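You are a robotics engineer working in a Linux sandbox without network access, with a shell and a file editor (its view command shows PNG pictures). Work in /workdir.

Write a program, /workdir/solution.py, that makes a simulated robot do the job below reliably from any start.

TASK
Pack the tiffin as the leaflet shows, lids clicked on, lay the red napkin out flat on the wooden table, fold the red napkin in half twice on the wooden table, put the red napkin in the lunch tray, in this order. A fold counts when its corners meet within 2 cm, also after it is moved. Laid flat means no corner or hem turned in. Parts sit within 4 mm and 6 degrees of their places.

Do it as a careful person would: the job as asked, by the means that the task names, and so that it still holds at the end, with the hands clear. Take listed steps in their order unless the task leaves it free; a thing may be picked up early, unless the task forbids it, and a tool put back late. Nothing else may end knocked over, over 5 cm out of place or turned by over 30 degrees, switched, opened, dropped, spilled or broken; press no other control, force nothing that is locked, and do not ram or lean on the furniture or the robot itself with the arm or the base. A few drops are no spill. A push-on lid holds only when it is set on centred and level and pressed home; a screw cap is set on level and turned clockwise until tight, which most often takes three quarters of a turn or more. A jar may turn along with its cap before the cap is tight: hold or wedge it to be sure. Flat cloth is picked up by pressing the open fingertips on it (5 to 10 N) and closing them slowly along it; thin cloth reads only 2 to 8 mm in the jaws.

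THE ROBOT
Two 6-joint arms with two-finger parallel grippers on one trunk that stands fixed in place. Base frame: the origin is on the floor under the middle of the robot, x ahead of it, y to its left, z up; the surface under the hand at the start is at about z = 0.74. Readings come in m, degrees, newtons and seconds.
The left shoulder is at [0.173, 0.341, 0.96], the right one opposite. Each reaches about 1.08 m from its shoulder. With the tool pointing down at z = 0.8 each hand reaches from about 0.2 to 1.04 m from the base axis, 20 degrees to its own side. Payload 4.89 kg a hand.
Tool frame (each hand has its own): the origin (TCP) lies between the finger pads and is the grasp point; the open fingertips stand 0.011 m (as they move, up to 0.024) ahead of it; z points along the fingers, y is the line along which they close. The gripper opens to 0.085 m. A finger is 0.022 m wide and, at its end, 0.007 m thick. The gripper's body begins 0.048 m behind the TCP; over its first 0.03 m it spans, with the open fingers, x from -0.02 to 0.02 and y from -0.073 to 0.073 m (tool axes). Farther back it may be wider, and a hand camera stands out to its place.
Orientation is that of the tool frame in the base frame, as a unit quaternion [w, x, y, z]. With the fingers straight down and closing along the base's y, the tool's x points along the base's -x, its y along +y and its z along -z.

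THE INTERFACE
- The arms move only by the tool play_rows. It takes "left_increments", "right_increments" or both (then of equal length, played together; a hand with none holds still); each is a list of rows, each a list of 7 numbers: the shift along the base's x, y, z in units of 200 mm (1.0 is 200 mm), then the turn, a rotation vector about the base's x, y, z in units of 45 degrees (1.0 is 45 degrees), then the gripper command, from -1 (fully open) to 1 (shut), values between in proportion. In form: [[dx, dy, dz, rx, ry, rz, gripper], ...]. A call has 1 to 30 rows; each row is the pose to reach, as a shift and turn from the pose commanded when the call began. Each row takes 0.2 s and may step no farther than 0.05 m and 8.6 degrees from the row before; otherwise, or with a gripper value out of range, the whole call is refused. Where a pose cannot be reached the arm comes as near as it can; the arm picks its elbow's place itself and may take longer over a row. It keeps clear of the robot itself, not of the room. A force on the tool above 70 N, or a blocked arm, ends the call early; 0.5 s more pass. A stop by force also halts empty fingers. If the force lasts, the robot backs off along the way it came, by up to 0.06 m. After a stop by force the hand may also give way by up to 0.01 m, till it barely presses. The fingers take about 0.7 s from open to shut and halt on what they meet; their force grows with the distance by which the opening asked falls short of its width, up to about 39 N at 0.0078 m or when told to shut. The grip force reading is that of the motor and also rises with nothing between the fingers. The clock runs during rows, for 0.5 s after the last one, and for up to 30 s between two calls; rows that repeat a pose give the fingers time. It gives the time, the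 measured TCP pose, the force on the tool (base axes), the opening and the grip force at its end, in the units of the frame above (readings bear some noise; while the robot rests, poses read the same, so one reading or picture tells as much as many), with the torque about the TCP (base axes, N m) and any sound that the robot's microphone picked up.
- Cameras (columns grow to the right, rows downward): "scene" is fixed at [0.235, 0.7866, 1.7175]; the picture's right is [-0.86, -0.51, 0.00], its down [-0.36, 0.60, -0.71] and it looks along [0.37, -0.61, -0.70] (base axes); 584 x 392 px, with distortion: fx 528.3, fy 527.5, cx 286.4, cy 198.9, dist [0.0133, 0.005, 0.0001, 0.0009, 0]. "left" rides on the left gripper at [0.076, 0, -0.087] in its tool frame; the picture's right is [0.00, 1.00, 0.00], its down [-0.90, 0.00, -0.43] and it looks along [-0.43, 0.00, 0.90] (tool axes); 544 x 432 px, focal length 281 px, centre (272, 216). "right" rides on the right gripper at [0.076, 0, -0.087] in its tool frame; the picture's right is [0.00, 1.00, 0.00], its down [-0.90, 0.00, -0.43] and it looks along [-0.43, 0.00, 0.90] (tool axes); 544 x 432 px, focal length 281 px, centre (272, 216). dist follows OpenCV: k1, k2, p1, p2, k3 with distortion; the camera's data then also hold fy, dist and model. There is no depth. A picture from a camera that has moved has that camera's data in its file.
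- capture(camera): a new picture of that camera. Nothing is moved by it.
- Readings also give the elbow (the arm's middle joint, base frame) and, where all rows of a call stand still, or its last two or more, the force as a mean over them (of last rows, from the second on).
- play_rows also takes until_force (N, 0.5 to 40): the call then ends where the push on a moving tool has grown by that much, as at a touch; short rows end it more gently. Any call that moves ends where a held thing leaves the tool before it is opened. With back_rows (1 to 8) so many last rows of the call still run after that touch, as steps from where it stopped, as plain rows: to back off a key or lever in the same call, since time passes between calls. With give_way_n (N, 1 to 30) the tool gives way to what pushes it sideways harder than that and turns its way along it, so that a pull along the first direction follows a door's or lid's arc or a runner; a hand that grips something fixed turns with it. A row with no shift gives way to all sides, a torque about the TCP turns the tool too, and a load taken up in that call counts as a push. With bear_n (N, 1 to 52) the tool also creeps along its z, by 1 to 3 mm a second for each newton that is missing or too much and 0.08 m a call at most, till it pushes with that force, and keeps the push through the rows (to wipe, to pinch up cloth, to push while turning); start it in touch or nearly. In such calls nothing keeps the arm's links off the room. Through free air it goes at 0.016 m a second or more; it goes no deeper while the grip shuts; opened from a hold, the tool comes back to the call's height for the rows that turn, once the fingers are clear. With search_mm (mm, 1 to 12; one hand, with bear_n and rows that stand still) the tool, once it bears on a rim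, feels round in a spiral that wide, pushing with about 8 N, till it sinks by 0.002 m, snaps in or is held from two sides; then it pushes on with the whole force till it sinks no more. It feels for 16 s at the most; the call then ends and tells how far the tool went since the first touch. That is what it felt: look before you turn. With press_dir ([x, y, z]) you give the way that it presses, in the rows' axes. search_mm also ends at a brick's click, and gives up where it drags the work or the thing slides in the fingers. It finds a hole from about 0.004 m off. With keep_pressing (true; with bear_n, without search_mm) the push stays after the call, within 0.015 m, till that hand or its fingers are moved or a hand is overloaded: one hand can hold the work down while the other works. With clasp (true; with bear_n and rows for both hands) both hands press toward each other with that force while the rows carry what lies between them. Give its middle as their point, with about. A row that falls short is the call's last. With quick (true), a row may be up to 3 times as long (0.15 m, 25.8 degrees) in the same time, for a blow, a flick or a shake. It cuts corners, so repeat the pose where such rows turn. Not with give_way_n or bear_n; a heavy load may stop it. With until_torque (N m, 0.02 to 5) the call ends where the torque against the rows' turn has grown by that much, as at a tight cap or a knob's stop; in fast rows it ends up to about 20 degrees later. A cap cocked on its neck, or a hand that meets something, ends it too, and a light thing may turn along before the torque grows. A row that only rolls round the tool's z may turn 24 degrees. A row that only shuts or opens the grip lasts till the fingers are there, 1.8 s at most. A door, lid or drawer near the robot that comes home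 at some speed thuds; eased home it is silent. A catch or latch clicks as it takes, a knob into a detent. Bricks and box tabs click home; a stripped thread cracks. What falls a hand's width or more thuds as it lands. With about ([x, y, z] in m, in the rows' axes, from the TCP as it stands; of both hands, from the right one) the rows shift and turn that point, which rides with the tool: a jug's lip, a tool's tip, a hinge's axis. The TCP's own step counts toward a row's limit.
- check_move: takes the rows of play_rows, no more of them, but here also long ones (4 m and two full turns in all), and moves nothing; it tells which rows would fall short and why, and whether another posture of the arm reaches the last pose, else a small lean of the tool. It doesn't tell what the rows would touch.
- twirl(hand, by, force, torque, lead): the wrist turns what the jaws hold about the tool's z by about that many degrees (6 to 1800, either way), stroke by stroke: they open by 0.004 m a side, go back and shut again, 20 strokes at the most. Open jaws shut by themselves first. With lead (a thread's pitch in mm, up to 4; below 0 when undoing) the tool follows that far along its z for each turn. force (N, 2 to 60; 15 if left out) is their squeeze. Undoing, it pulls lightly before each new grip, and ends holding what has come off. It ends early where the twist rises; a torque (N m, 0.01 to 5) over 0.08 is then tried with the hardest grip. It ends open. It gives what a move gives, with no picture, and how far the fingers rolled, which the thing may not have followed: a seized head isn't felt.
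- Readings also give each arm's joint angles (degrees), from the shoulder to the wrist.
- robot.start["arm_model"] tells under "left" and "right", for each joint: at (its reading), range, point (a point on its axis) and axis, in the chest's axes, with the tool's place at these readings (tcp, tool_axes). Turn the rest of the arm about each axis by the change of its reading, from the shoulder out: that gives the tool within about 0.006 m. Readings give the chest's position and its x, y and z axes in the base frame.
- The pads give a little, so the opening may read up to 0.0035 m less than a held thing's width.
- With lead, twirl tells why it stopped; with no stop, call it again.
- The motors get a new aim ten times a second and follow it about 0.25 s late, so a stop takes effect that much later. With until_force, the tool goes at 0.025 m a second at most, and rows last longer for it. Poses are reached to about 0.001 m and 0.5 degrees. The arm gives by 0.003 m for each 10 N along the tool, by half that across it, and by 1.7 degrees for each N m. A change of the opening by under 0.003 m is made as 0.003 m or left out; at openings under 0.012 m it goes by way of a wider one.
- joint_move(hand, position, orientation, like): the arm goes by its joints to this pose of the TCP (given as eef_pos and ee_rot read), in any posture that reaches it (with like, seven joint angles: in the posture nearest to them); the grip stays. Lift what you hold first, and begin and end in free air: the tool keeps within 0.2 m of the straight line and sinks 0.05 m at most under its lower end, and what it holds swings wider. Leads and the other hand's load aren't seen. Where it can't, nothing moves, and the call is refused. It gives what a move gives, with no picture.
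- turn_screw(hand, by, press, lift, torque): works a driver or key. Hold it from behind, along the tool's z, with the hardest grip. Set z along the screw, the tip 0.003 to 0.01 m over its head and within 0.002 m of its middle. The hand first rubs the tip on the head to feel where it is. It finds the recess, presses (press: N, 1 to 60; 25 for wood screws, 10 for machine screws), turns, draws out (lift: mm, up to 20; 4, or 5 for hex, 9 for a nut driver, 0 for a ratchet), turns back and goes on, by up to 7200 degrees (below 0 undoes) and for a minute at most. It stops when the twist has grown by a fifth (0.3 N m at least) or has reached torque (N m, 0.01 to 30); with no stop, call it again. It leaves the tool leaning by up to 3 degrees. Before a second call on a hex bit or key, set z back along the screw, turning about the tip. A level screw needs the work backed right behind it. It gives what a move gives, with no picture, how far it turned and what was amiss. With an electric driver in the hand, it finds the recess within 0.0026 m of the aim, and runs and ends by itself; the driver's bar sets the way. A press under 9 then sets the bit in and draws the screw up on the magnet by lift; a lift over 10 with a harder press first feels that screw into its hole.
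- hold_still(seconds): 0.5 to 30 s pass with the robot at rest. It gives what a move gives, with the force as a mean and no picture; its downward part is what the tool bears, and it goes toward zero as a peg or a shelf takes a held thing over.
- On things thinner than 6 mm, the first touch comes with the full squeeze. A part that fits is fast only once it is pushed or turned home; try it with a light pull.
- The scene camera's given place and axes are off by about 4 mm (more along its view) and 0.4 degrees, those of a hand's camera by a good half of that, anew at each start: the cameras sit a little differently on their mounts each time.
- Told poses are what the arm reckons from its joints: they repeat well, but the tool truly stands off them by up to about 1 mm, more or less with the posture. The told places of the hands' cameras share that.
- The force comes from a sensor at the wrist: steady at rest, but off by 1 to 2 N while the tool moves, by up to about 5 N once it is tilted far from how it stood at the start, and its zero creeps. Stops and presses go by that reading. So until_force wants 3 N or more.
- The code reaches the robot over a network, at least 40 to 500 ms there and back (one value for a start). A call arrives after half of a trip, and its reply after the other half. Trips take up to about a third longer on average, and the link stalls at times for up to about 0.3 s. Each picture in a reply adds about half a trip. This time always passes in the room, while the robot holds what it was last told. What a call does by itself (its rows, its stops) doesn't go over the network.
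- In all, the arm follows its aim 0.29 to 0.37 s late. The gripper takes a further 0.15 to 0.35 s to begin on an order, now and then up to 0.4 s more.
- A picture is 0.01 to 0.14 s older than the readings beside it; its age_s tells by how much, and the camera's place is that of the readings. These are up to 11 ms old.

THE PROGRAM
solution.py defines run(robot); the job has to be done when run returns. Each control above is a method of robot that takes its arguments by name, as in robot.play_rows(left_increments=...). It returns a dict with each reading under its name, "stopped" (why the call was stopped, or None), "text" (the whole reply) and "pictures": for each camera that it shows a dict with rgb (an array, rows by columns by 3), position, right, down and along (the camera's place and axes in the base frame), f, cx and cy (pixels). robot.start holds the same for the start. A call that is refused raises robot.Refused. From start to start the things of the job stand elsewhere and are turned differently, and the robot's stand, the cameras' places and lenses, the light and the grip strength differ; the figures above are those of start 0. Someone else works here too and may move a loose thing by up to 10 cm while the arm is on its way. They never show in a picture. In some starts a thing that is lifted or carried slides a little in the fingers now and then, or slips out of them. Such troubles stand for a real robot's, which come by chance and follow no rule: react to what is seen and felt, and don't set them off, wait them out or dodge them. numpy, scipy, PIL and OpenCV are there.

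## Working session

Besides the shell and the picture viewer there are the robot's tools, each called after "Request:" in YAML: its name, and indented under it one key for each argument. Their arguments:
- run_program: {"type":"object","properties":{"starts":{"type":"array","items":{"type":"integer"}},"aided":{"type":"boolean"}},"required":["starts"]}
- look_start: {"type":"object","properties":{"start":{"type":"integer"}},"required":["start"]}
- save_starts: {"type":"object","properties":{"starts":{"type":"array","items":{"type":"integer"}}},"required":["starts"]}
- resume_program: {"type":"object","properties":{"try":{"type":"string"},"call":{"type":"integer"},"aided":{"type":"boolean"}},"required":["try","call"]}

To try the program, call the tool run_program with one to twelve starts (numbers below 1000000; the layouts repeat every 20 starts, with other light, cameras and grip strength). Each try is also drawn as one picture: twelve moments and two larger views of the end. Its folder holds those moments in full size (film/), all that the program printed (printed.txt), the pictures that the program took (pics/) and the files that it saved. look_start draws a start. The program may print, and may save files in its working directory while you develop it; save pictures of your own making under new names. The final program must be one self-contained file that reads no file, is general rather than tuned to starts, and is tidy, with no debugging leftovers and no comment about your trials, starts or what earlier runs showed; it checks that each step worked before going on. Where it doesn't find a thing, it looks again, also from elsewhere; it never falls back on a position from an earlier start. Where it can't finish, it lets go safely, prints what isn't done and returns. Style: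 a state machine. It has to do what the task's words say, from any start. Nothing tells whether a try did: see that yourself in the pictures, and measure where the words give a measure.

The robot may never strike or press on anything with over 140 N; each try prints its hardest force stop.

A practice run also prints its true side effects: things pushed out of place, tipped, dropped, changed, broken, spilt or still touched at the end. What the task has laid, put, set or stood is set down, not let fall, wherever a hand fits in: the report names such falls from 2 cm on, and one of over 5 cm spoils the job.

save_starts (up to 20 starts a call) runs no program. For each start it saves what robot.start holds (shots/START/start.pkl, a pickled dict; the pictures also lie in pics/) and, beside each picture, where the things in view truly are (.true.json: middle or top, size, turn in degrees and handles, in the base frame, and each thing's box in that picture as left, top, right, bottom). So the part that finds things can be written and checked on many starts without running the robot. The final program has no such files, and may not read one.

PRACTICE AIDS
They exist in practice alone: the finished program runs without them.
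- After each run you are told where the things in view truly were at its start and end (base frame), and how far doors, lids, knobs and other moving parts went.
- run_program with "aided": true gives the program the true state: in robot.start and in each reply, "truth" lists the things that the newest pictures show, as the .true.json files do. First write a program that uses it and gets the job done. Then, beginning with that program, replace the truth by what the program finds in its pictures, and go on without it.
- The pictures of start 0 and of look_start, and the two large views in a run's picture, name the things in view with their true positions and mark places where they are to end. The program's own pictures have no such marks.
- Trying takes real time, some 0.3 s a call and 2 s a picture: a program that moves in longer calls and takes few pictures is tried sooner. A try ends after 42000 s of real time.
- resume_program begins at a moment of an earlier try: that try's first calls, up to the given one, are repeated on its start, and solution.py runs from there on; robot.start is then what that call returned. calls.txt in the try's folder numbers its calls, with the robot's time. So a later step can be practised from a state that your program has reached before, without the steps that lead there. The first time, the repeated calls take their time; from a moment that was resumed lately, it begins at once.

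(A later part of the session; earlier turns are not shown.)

```bash
cd /workdir && ls -la . src dev && cat src/a_head.py src/b_view.py
```

```text
.:
total 76
drwxr-xr-x 10 agent agent  4096 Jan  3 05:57 .
drwxr-xr-x 22 root  root   4096 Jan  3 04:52 ..
drwxr-xr-x  2 agent agent  4096 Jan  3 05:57 __pycache__
drwxr-xr-x  2 agent agent  4096 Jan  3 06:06 dev
drwxr-xr-x  2 agent agent  4096 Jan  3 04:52 pics
drwxr-xr-x 38 agent agent  4096 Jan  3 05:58 runs
drwxr-xr-x 22 agent agent  4096 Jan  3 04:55 shots
-rw-r--r--  1 agent agent 36859 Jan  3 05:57 solution.py
drwxr-xr-x  2 agent agent  4096 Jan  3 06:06 src
drwxr-xr-x  3 agent agent  4096 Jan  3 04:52 start0
drwxr-xr-x  2 agent agent  4096 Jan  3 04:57 v

dev:
total 128
drwxr-xr-x  2 agent agent  4096 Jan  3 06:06 .
drwxr-xr-x 10 agent agent  4096 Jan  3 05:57 ..
-rw-r--r--  1 agent agent  6016 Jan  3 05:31 base.py
-rwxr-xr-x  1 agent agent   278 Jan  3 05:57 build.sh
-rw-r--r--  1 agent agent   617 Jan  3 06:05 crop.py
-rw-r--r--  1 agent agent   985 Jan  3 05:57 data.py
-rw-r--r--  1 agent agent  1132 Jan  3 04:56 e1.py
-rw-r--r--  1 agent agent  1160 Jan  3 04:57 e2.py
-rw-r--r--  1 agent agent  2018 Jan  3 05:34 e3.py
-rw-r--r--  1 agent agent  1556 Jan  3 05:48 e4.py
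-rw-r--r--  1 agent agent  1012 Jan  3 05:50 e5.py
-rw-r--r--  1 agent agent  1626 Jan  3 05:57 hook.py
-rw-r--r--  1 agent agent  2107 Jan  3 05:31 kin.py
-rwxr-xr-x  1 agent agent   164 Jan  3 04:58 last.sh
-rw-r--r--  1 agent agent   827 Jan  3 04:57 mont.py
-rw-r--r--  1 agent agent  1322 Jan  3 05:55 mounts.pkl
-rw-r--r--  1 agent agent   928 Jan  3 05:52 pk.py
-rw-r--r--  1 agent agent 37909 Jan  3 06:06 sol.py
-rw-r--r--  1 agent agent  1075 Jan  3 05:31 t.py
-rw-r--r--  1 agent agent   626 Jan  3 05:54 t1.py
-rw-r--r--  1 agent agent  1337 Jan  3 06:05 t2.py
-rw-r--r--  1 agent agent  2164 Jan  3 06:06 t3.py

src:
total 56
drwxr-xr-x  2 agent agent  4096 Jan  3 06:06 .
drwxr-xr-x 10 agent agent  4096 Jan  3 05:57 ..
-rw-r--r--  1 agent agent  2005 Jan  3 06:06 a_head.py
-rw-r--r--  1 agent agent  3990 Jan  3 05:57 b_view.py
-rw-r--r--  1 agent agent 11389 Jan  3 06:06 c_rims.py
-rw-r--r--  1 agent agent  4948 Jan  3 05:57 d_rig.py
-rw-r--r--  1 agent agent 14890 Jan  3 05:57 e_tiffin.py
-rw-r--r--  1 agent agent   687 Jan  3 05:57 z_run.py
"""Packs the tiffin, lays the napkin out flat, folds it twice and puts it in the tray.

Lengths are in metres and in the base frame, angles in degrees, forces in newtons.
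"""
import itertools
from dataclasses import dataclass
from typing import Callable

import cv2
import numpy as np
from scipy import ndimage
from scipy.optimize import least_squares
from scipy.spatial.transform import Rotation

LEFT, RIGHT = 'left', 'right'
TABLE = 0.740
BOARD = TABLE + 0.008
OPEN = 0.085
UP = np.array([0.0, 0.0, 1.0])
ARM_BASES = {LEFT: np.array([0.06, 0.42]), RIGHT: np.array([0.06, -0.42])}


class Trouble(Exception):
    """A step did not work out."""


# ---------------------------------------------------------------- geometry

def at(point, z):
    return np.array([point[0], point[1], z], float)


def length(vector):
    return float(np.linalg.norm(vector))


def unit(vector):
    return np.asarray(vector, float) / max(length(vector), 1e-9)


def heading(vector):
    return float(np.degrees(np.arctan2(vector[1], vector[0])))


def toward(angle):
    return np.array([np.cos(np.radians(angle)), np.sin(np.radians(angle)), 0.0])


def turn(axis, angle):
    return Rotation.from_rotvec(unit(axis) * angle, degrees=True)


def swing(start, end):
    """The shortest turn that takes one unit vector to another."""
    return turn(np.cross(start, end), np.degrees(np.arccos(np.clip(start @ end, -1, 1))))


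def down(yaw=0.0):
    """Fingers straight down; at yaw 0 they close along y and the camera is on the robot's side."""
    return turn(UP, yaw) * turn([0, 1, 0], 180)


def tip_length(gap):
    """How far the fingertips stand ahead of the TCP at this opening."""
    return float(np.interp(gap, [0, 0.02, 0.04, 0.06, 0.073, OPEN], [0.024, 0.024, 0.0228, 0.0193, 0.0158, 0.011]))


def mean_seen(values, axis=-1):
    """Mean of the values that are not NaN; zero where there are none."""
    seen = np.isfinite(values)
    return np.where(seen, values, 0).sum(axis) / np.maximum(seen.sum(axis), 1)


# ---------------------------------------------------------------- pictures

class View:
    """A hand camera's picture. What the fingers hide, or lies outside it, reads as NaN."""

    def __init__(self, picture, tcp, rot, gap, mount, gains):
        self.picture, self.tcp, self.rot = picture, tcp, rot
        self.remount(mount)
        balanced = np.minimum(np.asarray(picture['rgb']) * gains, 255 * gains.min())
        self.rgb = cv2.GaussianBlur(balanced.astype(np.float32), (0, 0), 0.7)
        self.rgb[self._fingers(gap)] = np.nan

    def remount(self, mount):
        """Corrects the told camera pose by a shift and a turn in the camera's own axes."""
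        axes = np.column_stack([self.picture[key] for key in ('right', 'down', 'along')])
        self.origin = np.asarray(self.picture['position']) + axes @ mount[:3]
        self.axes = axes @ Rotation.from_rotvec(mount[3:]).as_matrix()

    def _fingers(self, gap):
        inner, tip = gap / 2 - 0.002, tip_length(gap) + 0.002
        sections = [(tip, 0.013, inner, inner + 0.011), (tip - 0.036, 0.013, inner, inner + 0.019),
                    (tip - 0.056, 0.020, inner * 0.7, inner + 0.032), (-0.07, 0.020, 0.0, 0.075)]
        mask = np.zeros(self.rgb.shape[:2], np.uint8)
        for side in (-1, 1):
            for pair in zip(sections, sections[1:]):
                box = [[x, side * y, z] for z, half, *span in pair for x in (-half, half) for y in span]
                outline = self.pixels(self.tcp + self.rot.apply(box))
                cv2.fillConvexPoly(mask, cv2.convexHull(outline.astype(np.int32)), 1)
        return mask > 0

    def pixels(self, points):
        local = (points - self.origin) @ self.axes
        depth = np.maximum(local[..., 2:], 1e-3)
        return local[..., :2] / depth * self.picture['f'] + [self.picture['cx'], self.picture['cy']]

    def on_plane(self, pixels, point, normal):
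        """Where the pixels' rays meet a plane."""
        flat = (pixels - [self.picture['cx'], self.picture['cy']]) / self.picture['f']
        rays = np.column_stack([flat, np.ones(len(flat))]) @ self.axes.T
        return self.origin + rays * ((point - self.origin) @ normal / (rays @ normal))[:, None]

    def colours(self, points):
        pixels = self.pixels(points).astype(np.float32).reshape(-1, points.shape[-2], 2)
        rgb = cv2.remap(self.rgb, pixels, None, cv2.INTER_LINEAR, borderValue=(np.nan,) * 3)
        return rgb.reshape(points.shape)


class Camera:
    """What is learnt about a hand camera: how it sits on its mount, and its colour cast."""
    WOOD = np.array([1.0, 0.82, 0.62])

    def __init__(self):
        self.mount = np.zeros(6)
        self.wood_sum = self.WOOD.copy()

    def view(self, picture, tcp, rot, gap):
        colours = np.asarray(picture['rgb'], float)[::3, ::3].reshape(-1, 3)
        r, g, b = colours.T
        wood = colours[(r > 120) & (r < 245) & (g > 0.68 * r) & (g < r) & (b > 0.35 * r) & (b < 0.85 * g)]
        if len(wood):
            self.wood_sum += len(wood) * np.median(wood / wood[:, :1], 0)
        gains = self.WOOD / self.wood_sum
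        return View(picture, tcp, rot, gap, self.mount, gains / gains[1])


def plan_grid(centre, half, step):
    """A level square of points; its rows run along x and its columns along y."""
    ticks = np.arange(-half, half + step / 2, step)
    return centre + np.stack(np.meshgrid(ticks, ticks, 0.0, indexing='ij'), -1)[:, :, 0]


def grey(rgb):
    return rgb.mean(-1)


def white(rgb):
    return rgb.min(-1)


def yellow(rgb):
    return np.minimum(rgb[..., 0], rgb[..., 1]) - rgb[..., 2]


def lemon(rgb):
    """Above zero for yellows, below for wood and browns."""
    return 2.5 * rgb[..., 1] - 1.5 * rgb[..., 0] - rgb[..., 2]


def orange(rgb):
    return rgb[..., 0] - rgb[..., 1]


def cyan(rgb):
    return np.minimum(rgb[..., 1], rgb[..., 2]) - rgb[..., 0]


def navy(rgb):
    return rgb[..., 2] - np.maximum(rgb[..., 0], rgb[..., 1]) - np.abs(rgb[..., 0] - rgb[..., 1])
```

```bash
cd /workdir && cat src/c_rims.py src/d_rig.py
```

```text
# ---------------------------------------------------------------- finding the tiffin's parts

@dataclass
class Disc:
    """Where a round part is: the middle of its rim and the way its axis points."""
    centre: np.ndarray
    axis: np.ndarray

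    @property
    def tilt(self):
        return float(np.degrees(np.arccos(min(self.axis[2], 1.0))))

    def spokes(self, count):
        angles = np.linspace(0, 2 * np.pi, count, endpoint=False)
        return swing(UP, self.axis).apply(np.column_stack([np.cos(angles), np.sin(angles), 0 * angles]))

    def numbers(self):
        return np.r_[self.centre, self.axis[:2] / self.axis[2]]

    @staticmethod
    def of(numbers):
        return Disc(np.array(numbers[:3]), unit([numbers[3], numbers[4], 1.0]))


def bright_line(channel):
    return lambda inside, on, outside: channel(on) - (channel(inside) + channel(outside)) / 2


def bright_face(channel):
    return lambda inside, on, outside: channel(inside) - channel(outside)


def any_border(inside, on, outside):
    return np.abs(inside - outside).max(-1)


@dataclass(frozen=True)
class Circle:
    """A round edge of a part."""
    radius: float
    edge: Callable      # how much the colours inside, on and outside it look like this edge
    width: float = 0.0  # how far to each side those colours are taken, at the least
    drop: float = 0.0   # how far it lies under the part's rim


@dataclass(frozen=True)
class Part:
    name: str
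    radius: float       # of its rim
    height: float       # of that rim over the part's foot
    circles: tuple      # the edges that are traced
    cue: Callable       # what the rim looks like from afar
    suits: Callable     # whether the colours at fractions of the radius are this part's
    lean: float         # the greatest tilt that is looked for


STEEL_RIM = (Circle(0.0518, any_border), Circle(0.0494, any_border))
TIN = Part('bottom tin', 0.0507, 0.046, STEEL_RIM, bright_line(white),
           lambda band: band(orange, 0, 0.8, 75) < 32 and band(navy, 0, 0.5, 95) < 30, 12)
TUB = Part('mayo tub', 0.0205, 0.028, (Circle(0.02045, bright_line(yellow), 0.0022),), bright_line(yellow),
           lambda band: band(lemon, 0.95, 1.05) > 15 and band(lemon, 0, 0.6) > -15, 30)
TUB_LID = Part('tub lid', 0.0255, 0.0135,
               (Circle(0.0255, bright_face(white)), Circle(0.0253, bright_face(white), drop=0.0135)), bright_face(white),
               lambda band: band(white, 0, 0.85, 5) > max(100, 0.6 * band(grey, 0, 0.85, 80))
               and band(lemon, 0, 0.9, 70) < 15, 30)
RING = Part('cooling ring', 0.047, 0.019, (Circle(0.047, bright_face(cyan), 0.0015),), bright_face(cyan),
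            lambda band: band(cyan, 0.7, 0.95, 75) > 45, 18)
CUTLET_TIN = Part('cutlet tin', 0.0507, 0.050, STEEL_RIM, bright_line(white),
                  lambda band: band(orange, 0, 0.8, 75) > 32, 12)
LID = Part('tiffin lid', 0.052, 0.0085, (Circle(0.052, any_border),), any_border,
           lambda band: band(navy, 0, 0.5, 90) > 30, 12)
EDGE_CONTRAST = 6.0


def pixel_size(view, point):
    return length(view.origin - point) / view.picture['f']


def colours_suit(view, part, disc):
    def band(channel, inner, outer, percentile=50):
        radii = part.radius * np.sqrt(np.linspace(inner ** 2, outer ** 2, 6))
        values = channel(view.colours(disc.centre + radii[:, None, None] * disc.spokes(24)))
        return np.nanpercentile(values, percentile) if np.isfinite(values).any() else np.nan
    return bool(part.suits(band))


def likely_places(view, part, around, reach, most=4):
    """Spots within reach of a point that have rim-like edges all round them, the best first."""
    step = 0.002
    grid = plan_grid(around, reach + part.radius + 0.01, step)
    slack = cv2.getStructuringElement(cv2.MORPH_ELLIPSE, (3, 3))
    plan, width = view.colours(grid), max(0.0022, 1.8 * pixel_size(view, around))

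    def shifted(image, offset):
        matrix = np.float32([[1, 0, -offset[1] / step], [0, 1, -offset[0] / step]])
        return cv2.warpAffine(image, matrix, grid.shape[:2], borderMode=cv2.BORDER_REPLICATE)

    votes = 0
    for spoke in Disc(around, UP).spokes(32):
        strength = part.cue(shifted(plan, -width * spoke), plan, shifted(plan, width * spoke))
        vote = np.nan_to_num(np.clip(strength / (3 * EDGE_CONTRAST), 0, 1), nan=0.25).astype(np.float32)
        votes = votes + shifted(cv2.dilate(vote, slack), part.radius * spoke) / 32
    votes = cv2.GaussianBlur(votes, (0, 0), 0.7) * (np.linalg.norm(grid - around, axis=-1) <= reach)
    peaks = (votes == ndimage.maximum_filter(votes, 11)) & (votes > 0.3)
    places = (Disc(place, UP) for place in grid[peaks][np.argsort(-votes[peaks])])
    return [place for place in places if colours_suit(view, part, place)][:most]


def outline(view, circle, disc, count):
    """The points of an edge that the camera can see, and steps of one pixel across it."""
    spokes = disc.spokes(count)
    points = disc.centre - circle.drop * disc.axis + circle.radius * spokes
    if circle.drop:
        facing = np.sum((view.origin - points) * spokes, -1) > 0.12 * length(view.origin - disc.centre)
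        points, spokes = points[facing], spokes[facing]
    pixels_per_mm = np.linalg.norm(view.pixels(points + 0.001 * spokes) - view.pixels(points), axis=-1)
    return points, 0.001 * spokes / pixels_per_mm[:, None]


def edge_strength(view, circle, points, across):
    across = across * np.maximum(1.3, circle.width / np.linalg.norm(across, axis=-1, keepdims=True))
    return circle.edge(view.colours(points - across), view.colours(points), view.colours(points + across))


def around_pose(guess, slack, step, lean, heights=(0.0,)):
    """Shifts and tilts of a guess."""
    centres = np.vstack([plan_grid(guess.centre + z * UP, slack, step).reshape(-1, 3) for z in heights])
    return centres, [guess.axis] + [turn(toward(way), tilt).apply(guess.axis) for tilt in np.arange(6, lean + 1, 6)
                                    for way in np.arange(0, 360, 60 if tilt < 10 else 30)]


def best_pose(views, part, centres, axes):
    """Of all the middles and axes given, the pair that puts the part's outline best on edges."""
    best, best_score, middle = None, -np.inf, centres.mean(0)
    for axis in axes:
        strengths = []
        for view, circle in itertools.product(views, part.circles):
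            points, across = outline(view, circle, Disc(middle, axis), 32)
            if len(points):
                strengths.append(edge_strength(view, circle, (centres - middle)[:, None] + points, across))
        votes = np.tanh(np.nan_to_num(np.hstack(strengths), nan=EDGE_CONTRAST) / (5 * EDGE_CONTRAST))
        scores = votes.mean(-1) - 0.05 * length(axis - axes[0])
        if scores.max() > best_score:
            best, best_score = Disc(centres[scores.argmax()], axis), scores.max()
    return best


def trace(view, part, disc):
    """The edges next to the part's outline: their pixels, radii and drops, and at how many points they were sought."""
    offsets = np.linspace(-3, 3, 41)
    pixels, radii, drops, sought = [], [], [], 0
    for circle in part.circles:
        points, across = outline(view, circle, disc, 60)
        if not len(points):
            continue
        probes = points[:, None] + offsets[:, None] * across[:, None]
        strength = edge_strength(view, circle, probes, across[:, None])
        seen = np.isfinite(strength).all(-1)
        strength = ndimage.gaussian_filter1d(np.nan_to_num(strength), 3, mode='nearest')
        peaks = (strength == ndimage.maximum_filter1d(strength, 9)) & (strength > EDGE_CONTRAST) & (np.abs(offsets) < 2.6)
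        good = seen & peaks.any(-1)
        pixels.append(view.pixels(probes[good, np.where(peaks, np.abs(offsets), np.inf)[good].argmin(-1)]))
        radii += [circle.radius] * good.sum()
        drops += [circle.drop] * good.sum()
        sought += max(seen.sum(), 0.55 * len(seen))
    return np.vstack(pixels), np.array(radii), np.array(drops), sought


def misses(view, disc, traced):
    """By how many pixels the traced edges miss the outline of a part in this pose."""
    pixels, radii, drops, _ = traced
    centres = disc.centre - np.outer(drops, disc.axis)
    spokes = view.on_plane(pixels, centres, disc.axis) - centres
    lengths = np.linalg.norm(spokes, axis=-1)
    on_outline = view.pixels(centres + spokes * (radii / lengths)[:, None])
    return np.sign(lengths - radii) * np.linalg.norm(pixels - on_outline, axis=-1)


def softened(errors):
    """Errors in pixels, weighed so that stray edges count for little."""
    return errors / np.sqrt(0.2 + 0.3 * errors ** 2)


def fit_pose(views, part, disc, prior=None, spread=(1, 1, 0.01, 1, 1)):
    """Fits the part's outline in all views. Gives its pose and the share of the outline that lies on edges."""
    expected = (prior or disc).numbers()
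    for _ in range(3):
        traces = [(view, trace(view, part, disc)) for view in views]

        def errors(numbers):
            found = [softened(misses(view, Disc.of(numbers), traced)) for view, traced in traces]
            return np.concatenate(found + [(numbers - expected) / spread])

        disc = Disc.of(least_squares(errors, disc.numbers(), x_scale=[1, 1, 1, 30, 30], max_nfev=10).x)
    return disc, float(min(np.sum(np.abs(misses(view, disc, traced)) < 0.9) / traced[3] for view, traced in traces))


def spot(view, part, around, reach):
    """The part's pose as one picture shows it within reach of a point, and how well it fits; or None and zero."""
    best, best_share = None, 0.0
    for place in likely_places(view, part, around, reach):
        tries = around_pose(place, 0.005, max(0.001, pixel_size(view, around) * 0.8), part.lean)
        disc, share = fit_pose([view], part, best_pose([view], part, *tries), spread=(1, 1, 0.003, 0.1, 0.1))
        DEBUG.append((disc, share, colours_suit(view, part, disc)))  #DBG
        if share > max(best_share, 0.55) and colours_suit(view, part, disc):
            best, best_share = disc, share
    return best, best_share
DEBUG = []  #DBG


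def fit_mount(views, part, discs):
    """How the camera sits on the hand, from pictures of one part on the board taken from several sides."""
    spread = np.array([0.003] * 3 + [0.003] * 3)
    numbers = np.r_[np.zeros(6), np.mean([disc.numbers() for disc in discs], 0)]
    for _ in range(3):
        traces = [(view, trace(view, part, disc)) for view, disc in zip(views, discs)]

        def errors(trial):
            for view in views:
                view.remount(trial[:6])
            found = [softened(misses(view, Disc.of(trial[6:]), traced)) / 2 for view, traced in traces]
            return np.concatenate(found + [trial[:6] / spread, [(trial[8] - BOARD - part.height) / 0.0005]])

        if not numbers[:6].any():
            # Where the views disagree about the part's middle gives a first guess at the camera's shift.
            rows = np.vstack([np.hstack([-view.axes, np.eye(3)[:, :2]]) for view in views])
            seen = np.concatenate([disc.centre - (BOARD + part.height) * UP for disc in discs])
            numbers[[0, 1, 2, 6, 7]], numbers[8] = np.linalg.lstsq(rows, seen, rcond=None)[0], BOARD + part.height
        numbers = least_squares(errors, numbers, x_scale=[1] * 9 + [30, 30]).x
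        errors(numbers)
        discs = [Disc.of(numbers[6:])] * len(views)
    return numbers[:6], discs[0]


# ---------------------------------------------------------------- moving the arms

@dataclass
class Pose:
    pos: np.ndarray
    rot: Rotation
    gap: float

    def shifted(self, shift):
        return Pose(self.pos + shift, self.rot, self.gap)

    def at_height(self, z):
        return Pose(at(self.pos, z), self.rot, self.gap)

    def opened(self, gap):
        return Pose(self.pos, self.rot, gap)


class Rig:
    """Moves the hands to absolute poses, and keeps the latest readings and sounds."""

    def __init__(self, robot):
        self.robot, self.readings = robot, robot.start
        self.cameras = {LEFT: Camera(), RIGHT: Camera()}
        self.aims = {hand: Pose(self.pos(hand), self.rot(hand), min(self.gap(hand), OPEN)) for hand in self.cameras}
        self.sounds = ''

    def pos(self, hand):
        return np.array(self.readings[hand + '_eef_pos'], float)

    def rot(self, hand):
        return Rotation.from_quat(np.roll(self.readings[hand + '_ee_rot'], -1))

    def gap(self, hand):
        return float(self.readings[hand + '_finger_gap'])

    def force(self, hand):
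        return np.array(self.readings[hand + '_contact_force'], float)

    def here(self, hand):
        return Pose(self.pos(hand), self.rot(hand), self.aims[hand].gap)

    def look(self, hand):
        reply = self.robot.capture(camera=hand)
        keep(self, hand, reply)  #DBG
        return self.cameras[hand].view(reply['pictures'][hand], self.pos(hand), self.rot(hand), self.gap(hand))

    def _row(self, hand, goal, share):
        aim = self.aims[hand]
        shift, twist = (goal.pos - aim.pos) / 0.2, (goal.rot * aim.rot.inv()).as_rotvec(degrees=True) / 45
        grip = 1 - 2 * (aim.gap + share * (goal.gap - aim.gap)) / OPEN
        return [float(value) for value in (*shift * share, *twist * share, np.clip(grip, -1, 1))]

    def reaches(self, hand, pose):
        reply = self.robot.check_move(**{hand + '_increments': [self._row(hand, pose, 1)]})
        return 'fall short' not in reply['text']

    def play(self, goals, step=0.045, rows=1, hold=0, **options):
        """Moves the hands together on straight lines. Gives the reason if the robot stopped early."""
        while True:
            count = rows
            for hand, goal in goals.items():
                angle = np.degrees((goal.rot * self.aims[hand].rot.inv()).magnitude())
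                count = max(count, int(np.ceil(max(length(goal.pos - self.aims[hand].pos) / step, angle / 8.4))))
            now = min(count, 30 - hold)
            shares = [row / count for row in range(1, now + 1)] + [now / count] * hold
            self.readings = self.robot.play_rows(**options, **{
                hand + '_increments': [self._row(hand, goal, share) for share in shares] for hand, goal in goals.items()})
            self.sounds += str(self.readings.get('heard', ''))
            for hand, goal in goals.items():
                on_goal = length(self.pos(hand) - goal.pos) < 0.0015 and (self.rot(hand) * goal.rot.inv()).magnitude() < 0.015
                as_told = on_goal and not self.readings['stopped'] and 'bear_n' not in options
                self.aims[hand] = goal if as_told else self.here(hand).opened(goal.gap)
            played(self, goals, options)  #DBG
            if self.readings['stopped'] or now == count:
                return self.readings['stopped']

    def move(self, goals, step=0.045, within=0.004):
        """Moves through free air and makes sure that the hands arrive."""
        for _ in range(3):
            stopped = self.play(goals, step)
            if stopped and 'left the tool' not in stopped:
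                raise Trouble('a hand met something on its way')
            if not stopped and all(length(self.pos(hand) - goal.pos) < within for hand, goal in goals.items()):
                return
        raise Trouble('a hand cannot get to where it should')

    def travel(self, goals, clear, step=0.045, within=0.004):
        """Goes up to a clear height, across, and down again."""
        low = {hand: self.aims[hand].at_height(clear) for hand in goals if self.pos(hand)[2] < clear - 0.01}
        if low:
            self.move(low, min(step, 0.03), within=0.03)
        if any(goal.pos[2] < clear - 0.01 for goal in goals.values()):
            self.move({hand: goal.at_height(max(goal.pos[2], clear)) for hand, goal in goals.items()}, step, 0.05)
        self.move(goals, step, within)

    def feel(self, goals, force=4.0, step=0.004):
        """Moves slowly until the goal or a touch. Says whether it touched."""
        return bool(self.play(goals, step, until_force=force))

    def grip(self, hands, gap, rows=1, **options):
        self.play({hand: self.aims[hand].opened(gap) for hand in hands}, rows=rows, hold=1, **options)

    def press(self, hands, force, rows=5, **options):
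        self.play({hand: self.aims[hand] for hand in hands}, rows=rows, bear_n=force, press_dir=[0, 0, -1], **options)
```

```bash
cd /workdir && cat src/e_tiffin.py src/z_run.py; cat dev/hook.py dev/build.sh dev/data.py dev/pk.py dev/crop.py
```

```text
# ---------------------------------------------------------------- packing the tiffin

@dataclass(frozen=True)
class Grasp:
    entry: float        # opening on the way down
    squeeze: float      # opening asked for to hold the part
    width: float        # what the jaws then read
    release: float      # opening that lets it go
    depth: float        # of the fingertips under the traced rim
    seat: float         # height of that rim over the bottom tin's rim, once the part is in its place
    top: float = 0.0    # of the part's highest point over the traced rim
    side: float = 0.0   # of the jaws from the part's axis


GRASPS = {
    TIN: Grasp(0.024, 0.0, 0.004, 0.018, 0.018, 0.0, side=0.0505),
    TUB: Grasp(0.060, 0.039, 0.0435, 0.052, 0.015, -0.014),
    TUB_LID: Grasp(0.066, 0.047, 0.0515, 0.059, 0.010, -0.008),
    RING: Grasp(0.016, 0.048, 0.048, 0.028, 0.005, -0.023, top=0.002),
    CUTLET_TIN: Grasp(0.022, 0.0, 0.004, 0.018, 0.018, 0.043, side=0.0505),
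    LID: Grasp(0.050, 0.0, 0.026, 0.045, -0.011, 0.0445, top=0.026),
}
LOOKOUTS = [(0.52, 0.27, 1.10), (0.55, 0.40, 1.05), (0.55, 0.14, 1.05), (0.72, 0.36, 1.02), (0.72, 0.18, 1.02),
            (0.42, 0.30, 1.02), (0.60, -0.02, 1.08), (0.60, 0.55, 1.08)]
CLICKS = ('snap', 'click')


class Tiffin:
    """Packs the tiffin with the left hand."""

    def __init__(self, rig):
        self.rig = rig
        self.places = {}    # part: where it was last seen
        self.packed = []
        self.held = None    # the part in the jaws and its pose in the tool's axes

    # -- looking

    def top(self):
        """Height of the highest part that is not in the hand."""
        tops = [disc.centre[2] + GRASPS[part].top for part, disc in self.places.items()
                if not (self.held and self.held[0] is part)]
        return max(tops + [BOARD + CUTLET_TIN.height])

    def look_from(self, pos, yaw=0.0):
        self.rig.travel({LEFT: Pose(np.array(pos), down(yaw), OPEN)}, self.top() + 0.045, within=0.15)
        return self.rig.look(LEFT)

    def heights(self, part):
        """Heights at which the part's rim may be: on the board, or anywhere up to over its seat."""
        known = [self.places[part].centre[2]] if part in self.places else []
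        loose = BOARD + part.height
        upper = max(BOARD + TIN.height + GRASPS[part].seat, loose + TIN.height * (part is not TIN))
        return known + list(np.arange(loose, upper + 0.01, 0.014)) if known else [loose]

    def spot(self, view, part, around, reach):
        for z in self.heights(part):
            disc = spot(view, part, at(around, z), reach)
            if disc:
                return disc
        return None

    def survey(self):
        """Looks over the table until every part has been seen."""
        for lookout in LOOKOUTS:
            view = self.look_from(lookout)
            for part in GRASPS:
                disc = part not in self.places and self.spot(view, part, view.tcp + [0.1, 0, 0], 0.33)
                if disc:
                    self.places[part] = disc
            if len(self.places) == len(GRASPS):
                return
        raise Trouble('not found: ' + ', '.join(part.name for part in GRASPS if part not in self.places))

    def close_views(self, part, guess, yaws):
        """Pictures of the part from close by and from several sides, with its pose in each; None if it is not there."""
        views, discs = [], []
        for yaw in yaws:
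            view = self.look_from(at(guess.centre, max(guess.centre[2] + 0.08, self.top() + 0.045)), yaw)
            disc = self.spot(view, part, guess.centre, 0.03)
            if not disc:
                return None
            views.append(view)
            discs.append(disc)
        return views, discs

    def find(self, part, yaws):
        """Close views of the part where it was, else wherever a wider look shows it."""
        last = self.places[part].centre
        found = self.close_views(part, self.places[part], yaws)
        for lookout in [at(last - [0.04, 0, 0], 1.0)] + LOOKOUTS:
            if found:
                break
            view = self.look_from(lookout)
            guess = self.spot(view, part, view.tcp + [0.06, 0, 0], 0.25)
            found = guess and self.close_views(part, guess, yaws)
        if not found:
            raise Trouble(f'the {part.name} is not to be seen')
        return found

    def measure(self, part):
        """The part's pose from two sides."""
        views, discs = self.find(part, (-60, 0))
        guess = Disc.of(np.mean([disc.numbers() for disc in discs], 0))
        guess = rough_pose(views, part, guess, 12, 0.003, np.arange(-0.008, 0.009, 0.002))
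        disc, share = fit_rim(views, part, guess)
        report(self.rig, 'measure', part, disc, share)  #DBG
        if share < 0.5:
            raise Trouble(f'the pictures of the {part.name} do not agree')
        if np.radians(disc.tilt) * 2 * part.radius < 0.6 * (BOARD - TABLE):
            disc.axis = UP
        self.places[part] = disc
        return disc

    def calibrate(self):
        """Finds out how the camera sits on the hand."""
        views, discs = self.find(CUTLET_TIN, (70, -10, -90))
        fits = [fit_rim([view], CUTLET_TIN, disc)[0] for view, disc in zip(views, discs)]
        mount, disc = fit_mount(views, CUTLET_TIN, fits)
        report(self.rig, f'mount {mount * 1000}', CUTLET_TIN, disc, fit_rim(views, CUTLET_TIN, disc)[1])  #DBG
        if length(mount[:3]) > 0.015 or fit_rim(views, CUTLET_TIN, disc)[1] < 0.6:
            raise Trouble('the pictures for the camera check do not agree')
        self.rig.cameras[LEFT].mount = mount
        self.places[CUTLET_TIN] = disc

    def follow(self, view, part, disc, slack=0.004, lean=0, heights=(0.0,), spread=(1, 1, 0.0002, 0.005, 0.005)):
        """The part's pose in a new picture if it is about where it was, else None."""
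        found, share = fit_rim([view], part, rough_pose([view], part, disc, lean, slack, heights), disc, spread)
        report(self.rig, f'follow {(found.centre - disc.centre) * 1000}', part, found, share)  #DBG
        return found if share > 0.5 else None

    # -- picking up

    def grasp_pose(self, part, disc):
        """The way of holding the part that leaves the fingers most room and turns the wrist least."""
        grasp = GRASPS[part]
        tip = tip_length(grasp.width)
        half = max(grasp.entry, grasp.squeeze) / 2
        outline = [[x, side * (half + out), tip - back] for x in (-0.012, 0.012) for side in (-1, 1)
                   for out, back in ((0.008, 0.0), (0.015, 0.03), (0.032, 0.05))] + [[0.1, 0, -0.065]]

        def merit(pose):
            points = pose.pos + pose.rot.apply(outline)
            room = [0.012, 3 * (points[:, 2].min() - TABLE)]
            for other, place in self.places.items():
                if other is not part:
                    beside = np.linalg.norm((points - place.centre)[:, :2], axis=-1) - other.radius
                    over = points[:, 2] - place.centre[2] - GRASPS[other].top
                    room.append(np.maximum(np.abs(beside) if GRASPS[other].side else beside, over).min())
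            stretch = max(0, length(pose.pos[:2] - ARM_BASES[LEFT]) - 0.84)
            return min(room) - 0.002 * (pose.rot * down().inv()).magnitude() - 0.2 * stretch

        poses = []
        for yaw in range(-90, 91, 15):
            rot = swing(UP, disc.axis) * down(yaw)
            for side in (-grasp.side, grasp.side):
                poses.append(Pose(disc.centre + rot.apply([0, side, grasp.depth - tip]), rot, grasp.entry))
        return max(poses, key=merit)

    def pick(self, part, disc):
        rig, grasp = self.rig, GRASPS[part]
        pose = self.grasp_pose(part, disc)
        above = pose.shifted(disc.axis * (grasp.depth + grasp.top + 0.035))
        rig.travel({LEFT: above}, self.top() + 0.04, step=0.03)
        touched = rig.feel({LEFT: pose}, step=0.005)
        now = self.follow(rig.look(LEFT), part, disc)
        if not now or length(now.centre - disc.centre) > 0.003 or (touched and length(rig.pos(LEFT) - pose.pos) > 0.004):
            raise Trouble(f'the {part.name} is not between the fingers')
        if touched:
            rig.play({LEFT: rig.here(LEFT).shifted(0.003 * disc.axis)})
        rig.grip([LEFT], grasp.squeeze, rows=3)
        if abs(rig.gap(LEFT) - grasp.width) > 0.003:
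            rig.grip([LEFT], grasp.squeeze)
        if abs(rig.gap(LEFT) - grasp.width) > 0.003:
            rig.grip([LEFT], grasp.entry)
            raise Trouble(f'the jaws did not close on the {part.name}')
        centre = rig.rot(LEFT).inv().apply(disc.centre - rig.pos(LEFT))
        centre[1] = np.sign(centre[1]) * grasp.side
        self.held = part, Disc(centre, -UP)

    def in_hand(self):
        """Where the held part should be, by the way it was gripped."""
        rot, local = self.rig.rot(LEFT), self.held[1]
        return Disc(self.rig.pos(LEFT) + rot.apply(local.centre), rot.apply(local.axis))

    def check_hold(self, view):
        """Makes sure that the part is still in the jaws, and notes how it has slid in them."""
        rig, part = self.rig, self.held[0]
        expected = self.in_hand()
        seen = self.follow(view, part, expected, 0.006, 18, np.arange(-0.009, 0.004, 0.003), (1, 1, 0.002, 0.05, 0.05))
        if abs(rig.gap(LEFT) - GRASPS[part].width) > 0.003 or (part is RING and not seen):
            self.held = None
            raise Trouble(f'the {part.name} slipped out of the fingers')
        if seen and (length(seen.centre - expected.centre) > 0.002 or length(seen.axis - expected.axis) > 0.06):
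            back = rig.rot(LEFT).inv()
            self.held = part, Disc(back.apply(seen.centre - rig.pos(LEFT)), back.apply(seen.axis))

    # -- setting down

    def carrying(self, centre):
        """The pose that holds the part level with the middle of its rim at a point."""
        aim, local = self.rig.aims[LEFT], self.held[1]
        rot = swing(aim.rot.apply(local.axis), UP) * aim.rot
        return Pose(centre - rot.apply(local.centre), rot, aim.gap)

    def carry(self, point):
        """Carries the part low over the others to above a point."""
        pose = self.carrying(at(point, self.top() + self.held[0].height + 0.012))
        self.rig.travel({LEFT: pose}, pose.pos[2], step=0.02, within=0.0015)

    def let_go(self):
        rig, grasp = self.rig, GRASPS[self.held[0]]
        rig.grip([LEFT], grasp.release, rows=3)
        self.held = None
        away = rig.rot(LEFT).apply([0, 0, -(grasp.depth + grasp.top + 0.025)])
        rig.play({LEFT: rig.here(LEFT).shifted(away)}, step=0.008)

    def set_down(self, point):
        """Stands the held part on whatever is under a point."""
        part = self.held[0]
        self.carry(point)
        self.rig.feel({LEFT: self.carrying(at(point, TABLE + part.height - 0.004))})
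        self.places[part] = self.in_hand()
        self.let_go()

    def seat(self, part):
        """Where the middle of the part's rim belongs."""
        return self.places[TIN].centre + GRASPS[part].seat * UP

    def follow_stack(self, view, reach=0.0):
        """Notes where the stack stands by its uppermost tin. Gives how far it has moved; None if it is not seen."""
        part = CUTLET_TIN if CUTLET_TIN in self.packed else TIN
        was = Disc(self.seat(part), UP)
        now = self.follow(view, part, was) or (reach and spot(view, part, was.centre, reach))
        if not now:
            return None
        shift = at(now.centre - was.centre, 0)
        if length(shift) > 0.0012:
            for moved in [TIN] + self.packed:
                self.places[moved] = Disc(self.places[moved].centre + shift, UP)
        return length(shift)

    def lower_into_place(self, part, nudge):
        """Lowers the held part until it rests. Says whether it went home."""
        rig, goal = self.rig, self.seat(part) + nudge
        if part is RING:
            # The fingers are inside the ring, so they can only go down as far as the tub's lid.
            pose = self.carrying(goal).at_height(self.seat(TUB_LID)[2] + tip_length(GRASPS[RING].release))
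            rig.feel({LEFT: pose}, step=0.003)
            short = max(rig.pos(LEFT)[2] - pose.pos[2] - 0.002, 0)
        else:
            rig.feel({LEFT: self.carrying(goal - 0.005 * UP)}, step=0.003)
            short = self.in_hand().centre[2] - goal[2]
        moved = self.follow_stack(rig.look(LEFT))
        print('   short', round(short * 1000, 1), 'moved', moved)  #DBG
        return short < 0.003 and moved is not None and moved < 0.003

    def insert(self, part):
        nudges = [0.0015 * toward(way) for way in (0, 180, 90, 270)]
        for nudge in [np.zeros(3)] * 3 + nudges:
            self.carry(self.seat(part) + nudge)
            view = self.rig.look(LEFT)
            self.check_hold(view)
            moved = self.follow_stack(view, 0.12)
            if moved is None:
                raise Trouble('the tin is no longer where it was')
            if moved > 0.004:
                continue
            self.carry(self.seat(part) + nudge)
            if self.lower_into_place(part, nudge):
                self.places[part] = Disc(self.seat(part), UP)
                return self.let_go()
        raise Trouble(f'the {part.name} does not go into its place')

    def sits(self, part, disc):
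        miss = disc.centre - self.seat(part)
        return length(miss[:2]) < 0.004 and abs(miss[2]) < 0.004 and disc.tilt < 5

    # -- the steps

    def stand_tin(self):
        """Makes sure that the bottom tin stands level, and wholly on the board."""
        disc = self.measure(TIN)
        return True

    def put(self, part):
        """Puts a part in its place. Says whether it is seen to sit there."""
        disc = self.measure(part)
        if length((disc.centre - self.seat(part))[:2]) < 0.01:
            self.follow_stack(self.rig.look(LEFT))
        if self.sits(part, disc):
            self.packed.append(part)
            return True
        self.pick(part, disc)
        self.insert(part)
        return False

    def click(self, part):
        """Presses on the middle of a lid, harder and harder, until it is heard to snap."""
        rig = self.rig
        top = self.places[part].centre + GRASPS[part].top * UP
        pose = Pose(top + tip_length(0) * UP, down(), 0.0)
        rig.travel({LEFT: pose.shifted(0.03 * UP)}, self.top() + 0.04)
        rig.grip([LEFT], 0.0)
        if not rig.feel({LEFT: pose.shifted(-0.006 * UP)}):
            raise Trouble(f'the {part.name} is not under the fingers')
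        for force in (20, 30, 40, 52):
            rig.press([LEFT], force, rows=6)
            if any(sound in rig.sounds for sound in CLICKS):
                break
        rig.play({LEFT: pose.shifted(0.05 * UP)}, step=0.01)
        return any(sound in rig.sounds for sound in CLICKS)


def run(robot):
    rig = Rig(robot)
    rig.move({RIGHT: Pose(np.array([0.5, -0.35, 1.05]), down(), OPEN)})
    t = Tiffin(rig)
    t.survey(); t.calibrate(); t.stand_tin()
    for part in (TUB, TUB_LID, RING, CUTLET_TIN, LID):
        rig.sounds = ''
        for k in range(6):
            try:
                if t.put(part): break
            except Trouble as e:
                print('TROUBLE', e)
                if t.held: t.set_down(t.places[part].centre)
                rig.play({LEFT: rig.here(LEFT).shifted(0.05 * UP)}, step=0.01)
        else:
            return print('FAILED', part.name)
        if part in (TUB_LID, LID): print('CLICK', t.click(part))
    print('DONE')


# ---- development hooks
import pickle, builtins
np.set_printoptions(precision=1, suppress=True, linewidth=200)
_log = open('log.txt', 'w'); _n = [0]; _truth = {}
def print(*a):
    builtins.print(*a, file=_log, flush=True)
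    if str(a[0])[:1] != ' ': builtins.print(*a)
def _tr(r):
    t = r.get('truth') or []
    if isinstance(t, dict): t = t.get('things', t)
    _truth.update({x['name']: x for x in t})
def keep(rig, hand, reply):
    _n[0] += 1; _tr(reply); c = rig.cameras[hand]
    pickle.dump(dict(reply, mount=c.mount, wood_sum=c.wood_sum, state={k: v for k, v in rig.readings.items() if k not in ('pictures', 'arm_model')}), open(f'cap_{_n[0]:03d}.pkl', 'wb'))
    print(f'  pic {_n[0]} {hand}')
def played(rig, goals, options):
    l = rig.readings; _tr(l)
    for h in goals:
        print(f"      t={l['time_s']} {h[0]} p={l[h+'_eef_pos']} e={(rig.pos(h)-goals[h].pos)*1000} F={l[h+'_contact_force']} g={l[h+'_finger_gap']}/{l[h+'_finger_force']}", {k: v for k, v in options.items() if k != 'press_dir'} or '', l.get('heard', ''), (l['stopped'] or '')[10:85], 'REACH' if 'out of reach' in l['text'] else '')
_N = {'bottom tin': ('bottom tiffin tin', .023), 'mayo tub': ('mini mayo tub', .014), 'tub lid': ('white tub lid', .0068), 'cooling ring': ('cooling ring', .0085), 'cutlet tin': ('cutlet tin', .025), 'tiffin lid': ('tiffin lid', -.009)}
def report(rig, tag, part, disc, share):
    n, h = _N[part.name]; t = _truth.get(n)
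    print(f'  {tag} {part.name} {disc.centre*1000} tilt {disc.tilt:.1f} share {share:.2f}', f"ERR {(disc.centre-h*disc.axis-t['centre'])*1000} truetilt {t['tilt']}" if t else '')
#!/bin/bash
# build.sh [run file]: development build;  build.sh final: clean build
cd /workdir
if [ "$1" = final ]; then cat src/*.py | grep -v '#DBG' > solution.py; else cat src/*.py dev/hook.py $1 > solution.py; fi
python3 -m py_compile solution.py && wc -l solution.py; date
import pickle, glob, sys
sys.path.insert(0,'/workdir/dev')
from pk import sheet, label
src=''.join(open(f).read() for f in sorted(glob.glob('/workdir/src/*.py')))
open('/workdir/dev/sol.py','w').write(src)
from sol import *
NAMES={'bottom tiffin tin':TIN,'mini mayo tub':TUB,'white tub lid':TUB_LID,'cooling ring':RING,'cutlet tin':CUTLET_TIN,'tiffin lid':LID}
def load(f, mount=np.zeros(6)):
    r=pickle.load(open(f,'rb')); h,p=next(iter(r['pictures'].items())); s=r['state']; q=s[h+'_ee_rot']
    cam=Camera(); cam.mount=r.get('mount',mount); cam.wood_sum=r.get('wood_sum',cam.wood_sum).copy()
    v=cam.view(p,np.array(s[h+'_eef_pos']),Rotation.from_quat([*q[1:],q[0]]),s[h+'_finger_gap']); v.state=s
    t=r.get('truth') or []
    if isinstance(t,dict): t=t.get('things',t)
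    v.truth={x['name']:x for x in t}
    return v
def raw(v): return np.ascontiguousarray(np.array(v.picture['rgb'])[:,:,::-1])
def u8(rgb): return np.nan_to_num(rgb).clip(0,255).astype(np.uint8)[:,:,::-1]
"""montage of saved captures: pk.py out cols scale files..."""
import sys, pickle, cv2, numpy as np
def sheet(ims, cols, out='/workdir/v/a.png'):
    H=max(i.shape[0] for i in ims); W=max(i.shape[1] for i in ims)
    ims=[cv2.copyMakeBorder(i,0,H-i.shape[0],0,W-i.shape[1],0) for i in ims]
    while len(ims)%cols: ims.append(np.zeros_like(ims[0]))
    cv2.imwrite(out,np.vstack([np.hstack(ims[i:i+cols]) for i in range(0,len(ims),cols)]))
def label(im, t):
    im=np.ascontiguousarray(im); cv2.putText(im,str(t),(3,14),0,0.5,(0,255,0),1); return im
if __name__=='__main__':
    ims=[]
    for f in sys.argv[3:]:
        p=next(iter(pickle.load(open(f,'rb'))['pictures'].values()))
        im=np.array(p['rgb'])[::-1,::-1,::-1].copy(); s=float(sys.argv[2])
        ims.append(label(cv2.resize(im,None,fx=s,fy=s,interpolation=cv2.INTER_AREA if s<1 else cv2.INTER_CUBIC),f.split('start')[1][:-4]))
    sheet(ims,int(sys.argv[1]))
"""crop.py run cols scale half start:pic ..."""
from data import *
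run,cols,sc,half=sys.argv[1],int(sys.argv[2]),float(sys.argv[3]),int(sys.argv[4])
ims=[]
for a in sys.argv[5:]:
    s,ns=a.split(':')
    for n in ns.split(','):
        v=load(f'../runs/{run}_start{s}/cap_{int(n):03d}.pkl'); im=raw(v)[::-1,::-1]
        cy=int(np.clip(432-v.pixels(at(v.tcp,min(v.tcp[2],0.785)))[1],half,432-half)) if half else 0
        if half: im=im[cy-half:cy+half,272-half:272+half]
        ims.append(label(cv2.resize(im,None,fx=sc,fy=sc,interpolation=cv2.INTER_CUBIC if sc>1 else cv2.INTER_AREA),f'{s}:{n}'))
sheet(ims,cols)
```

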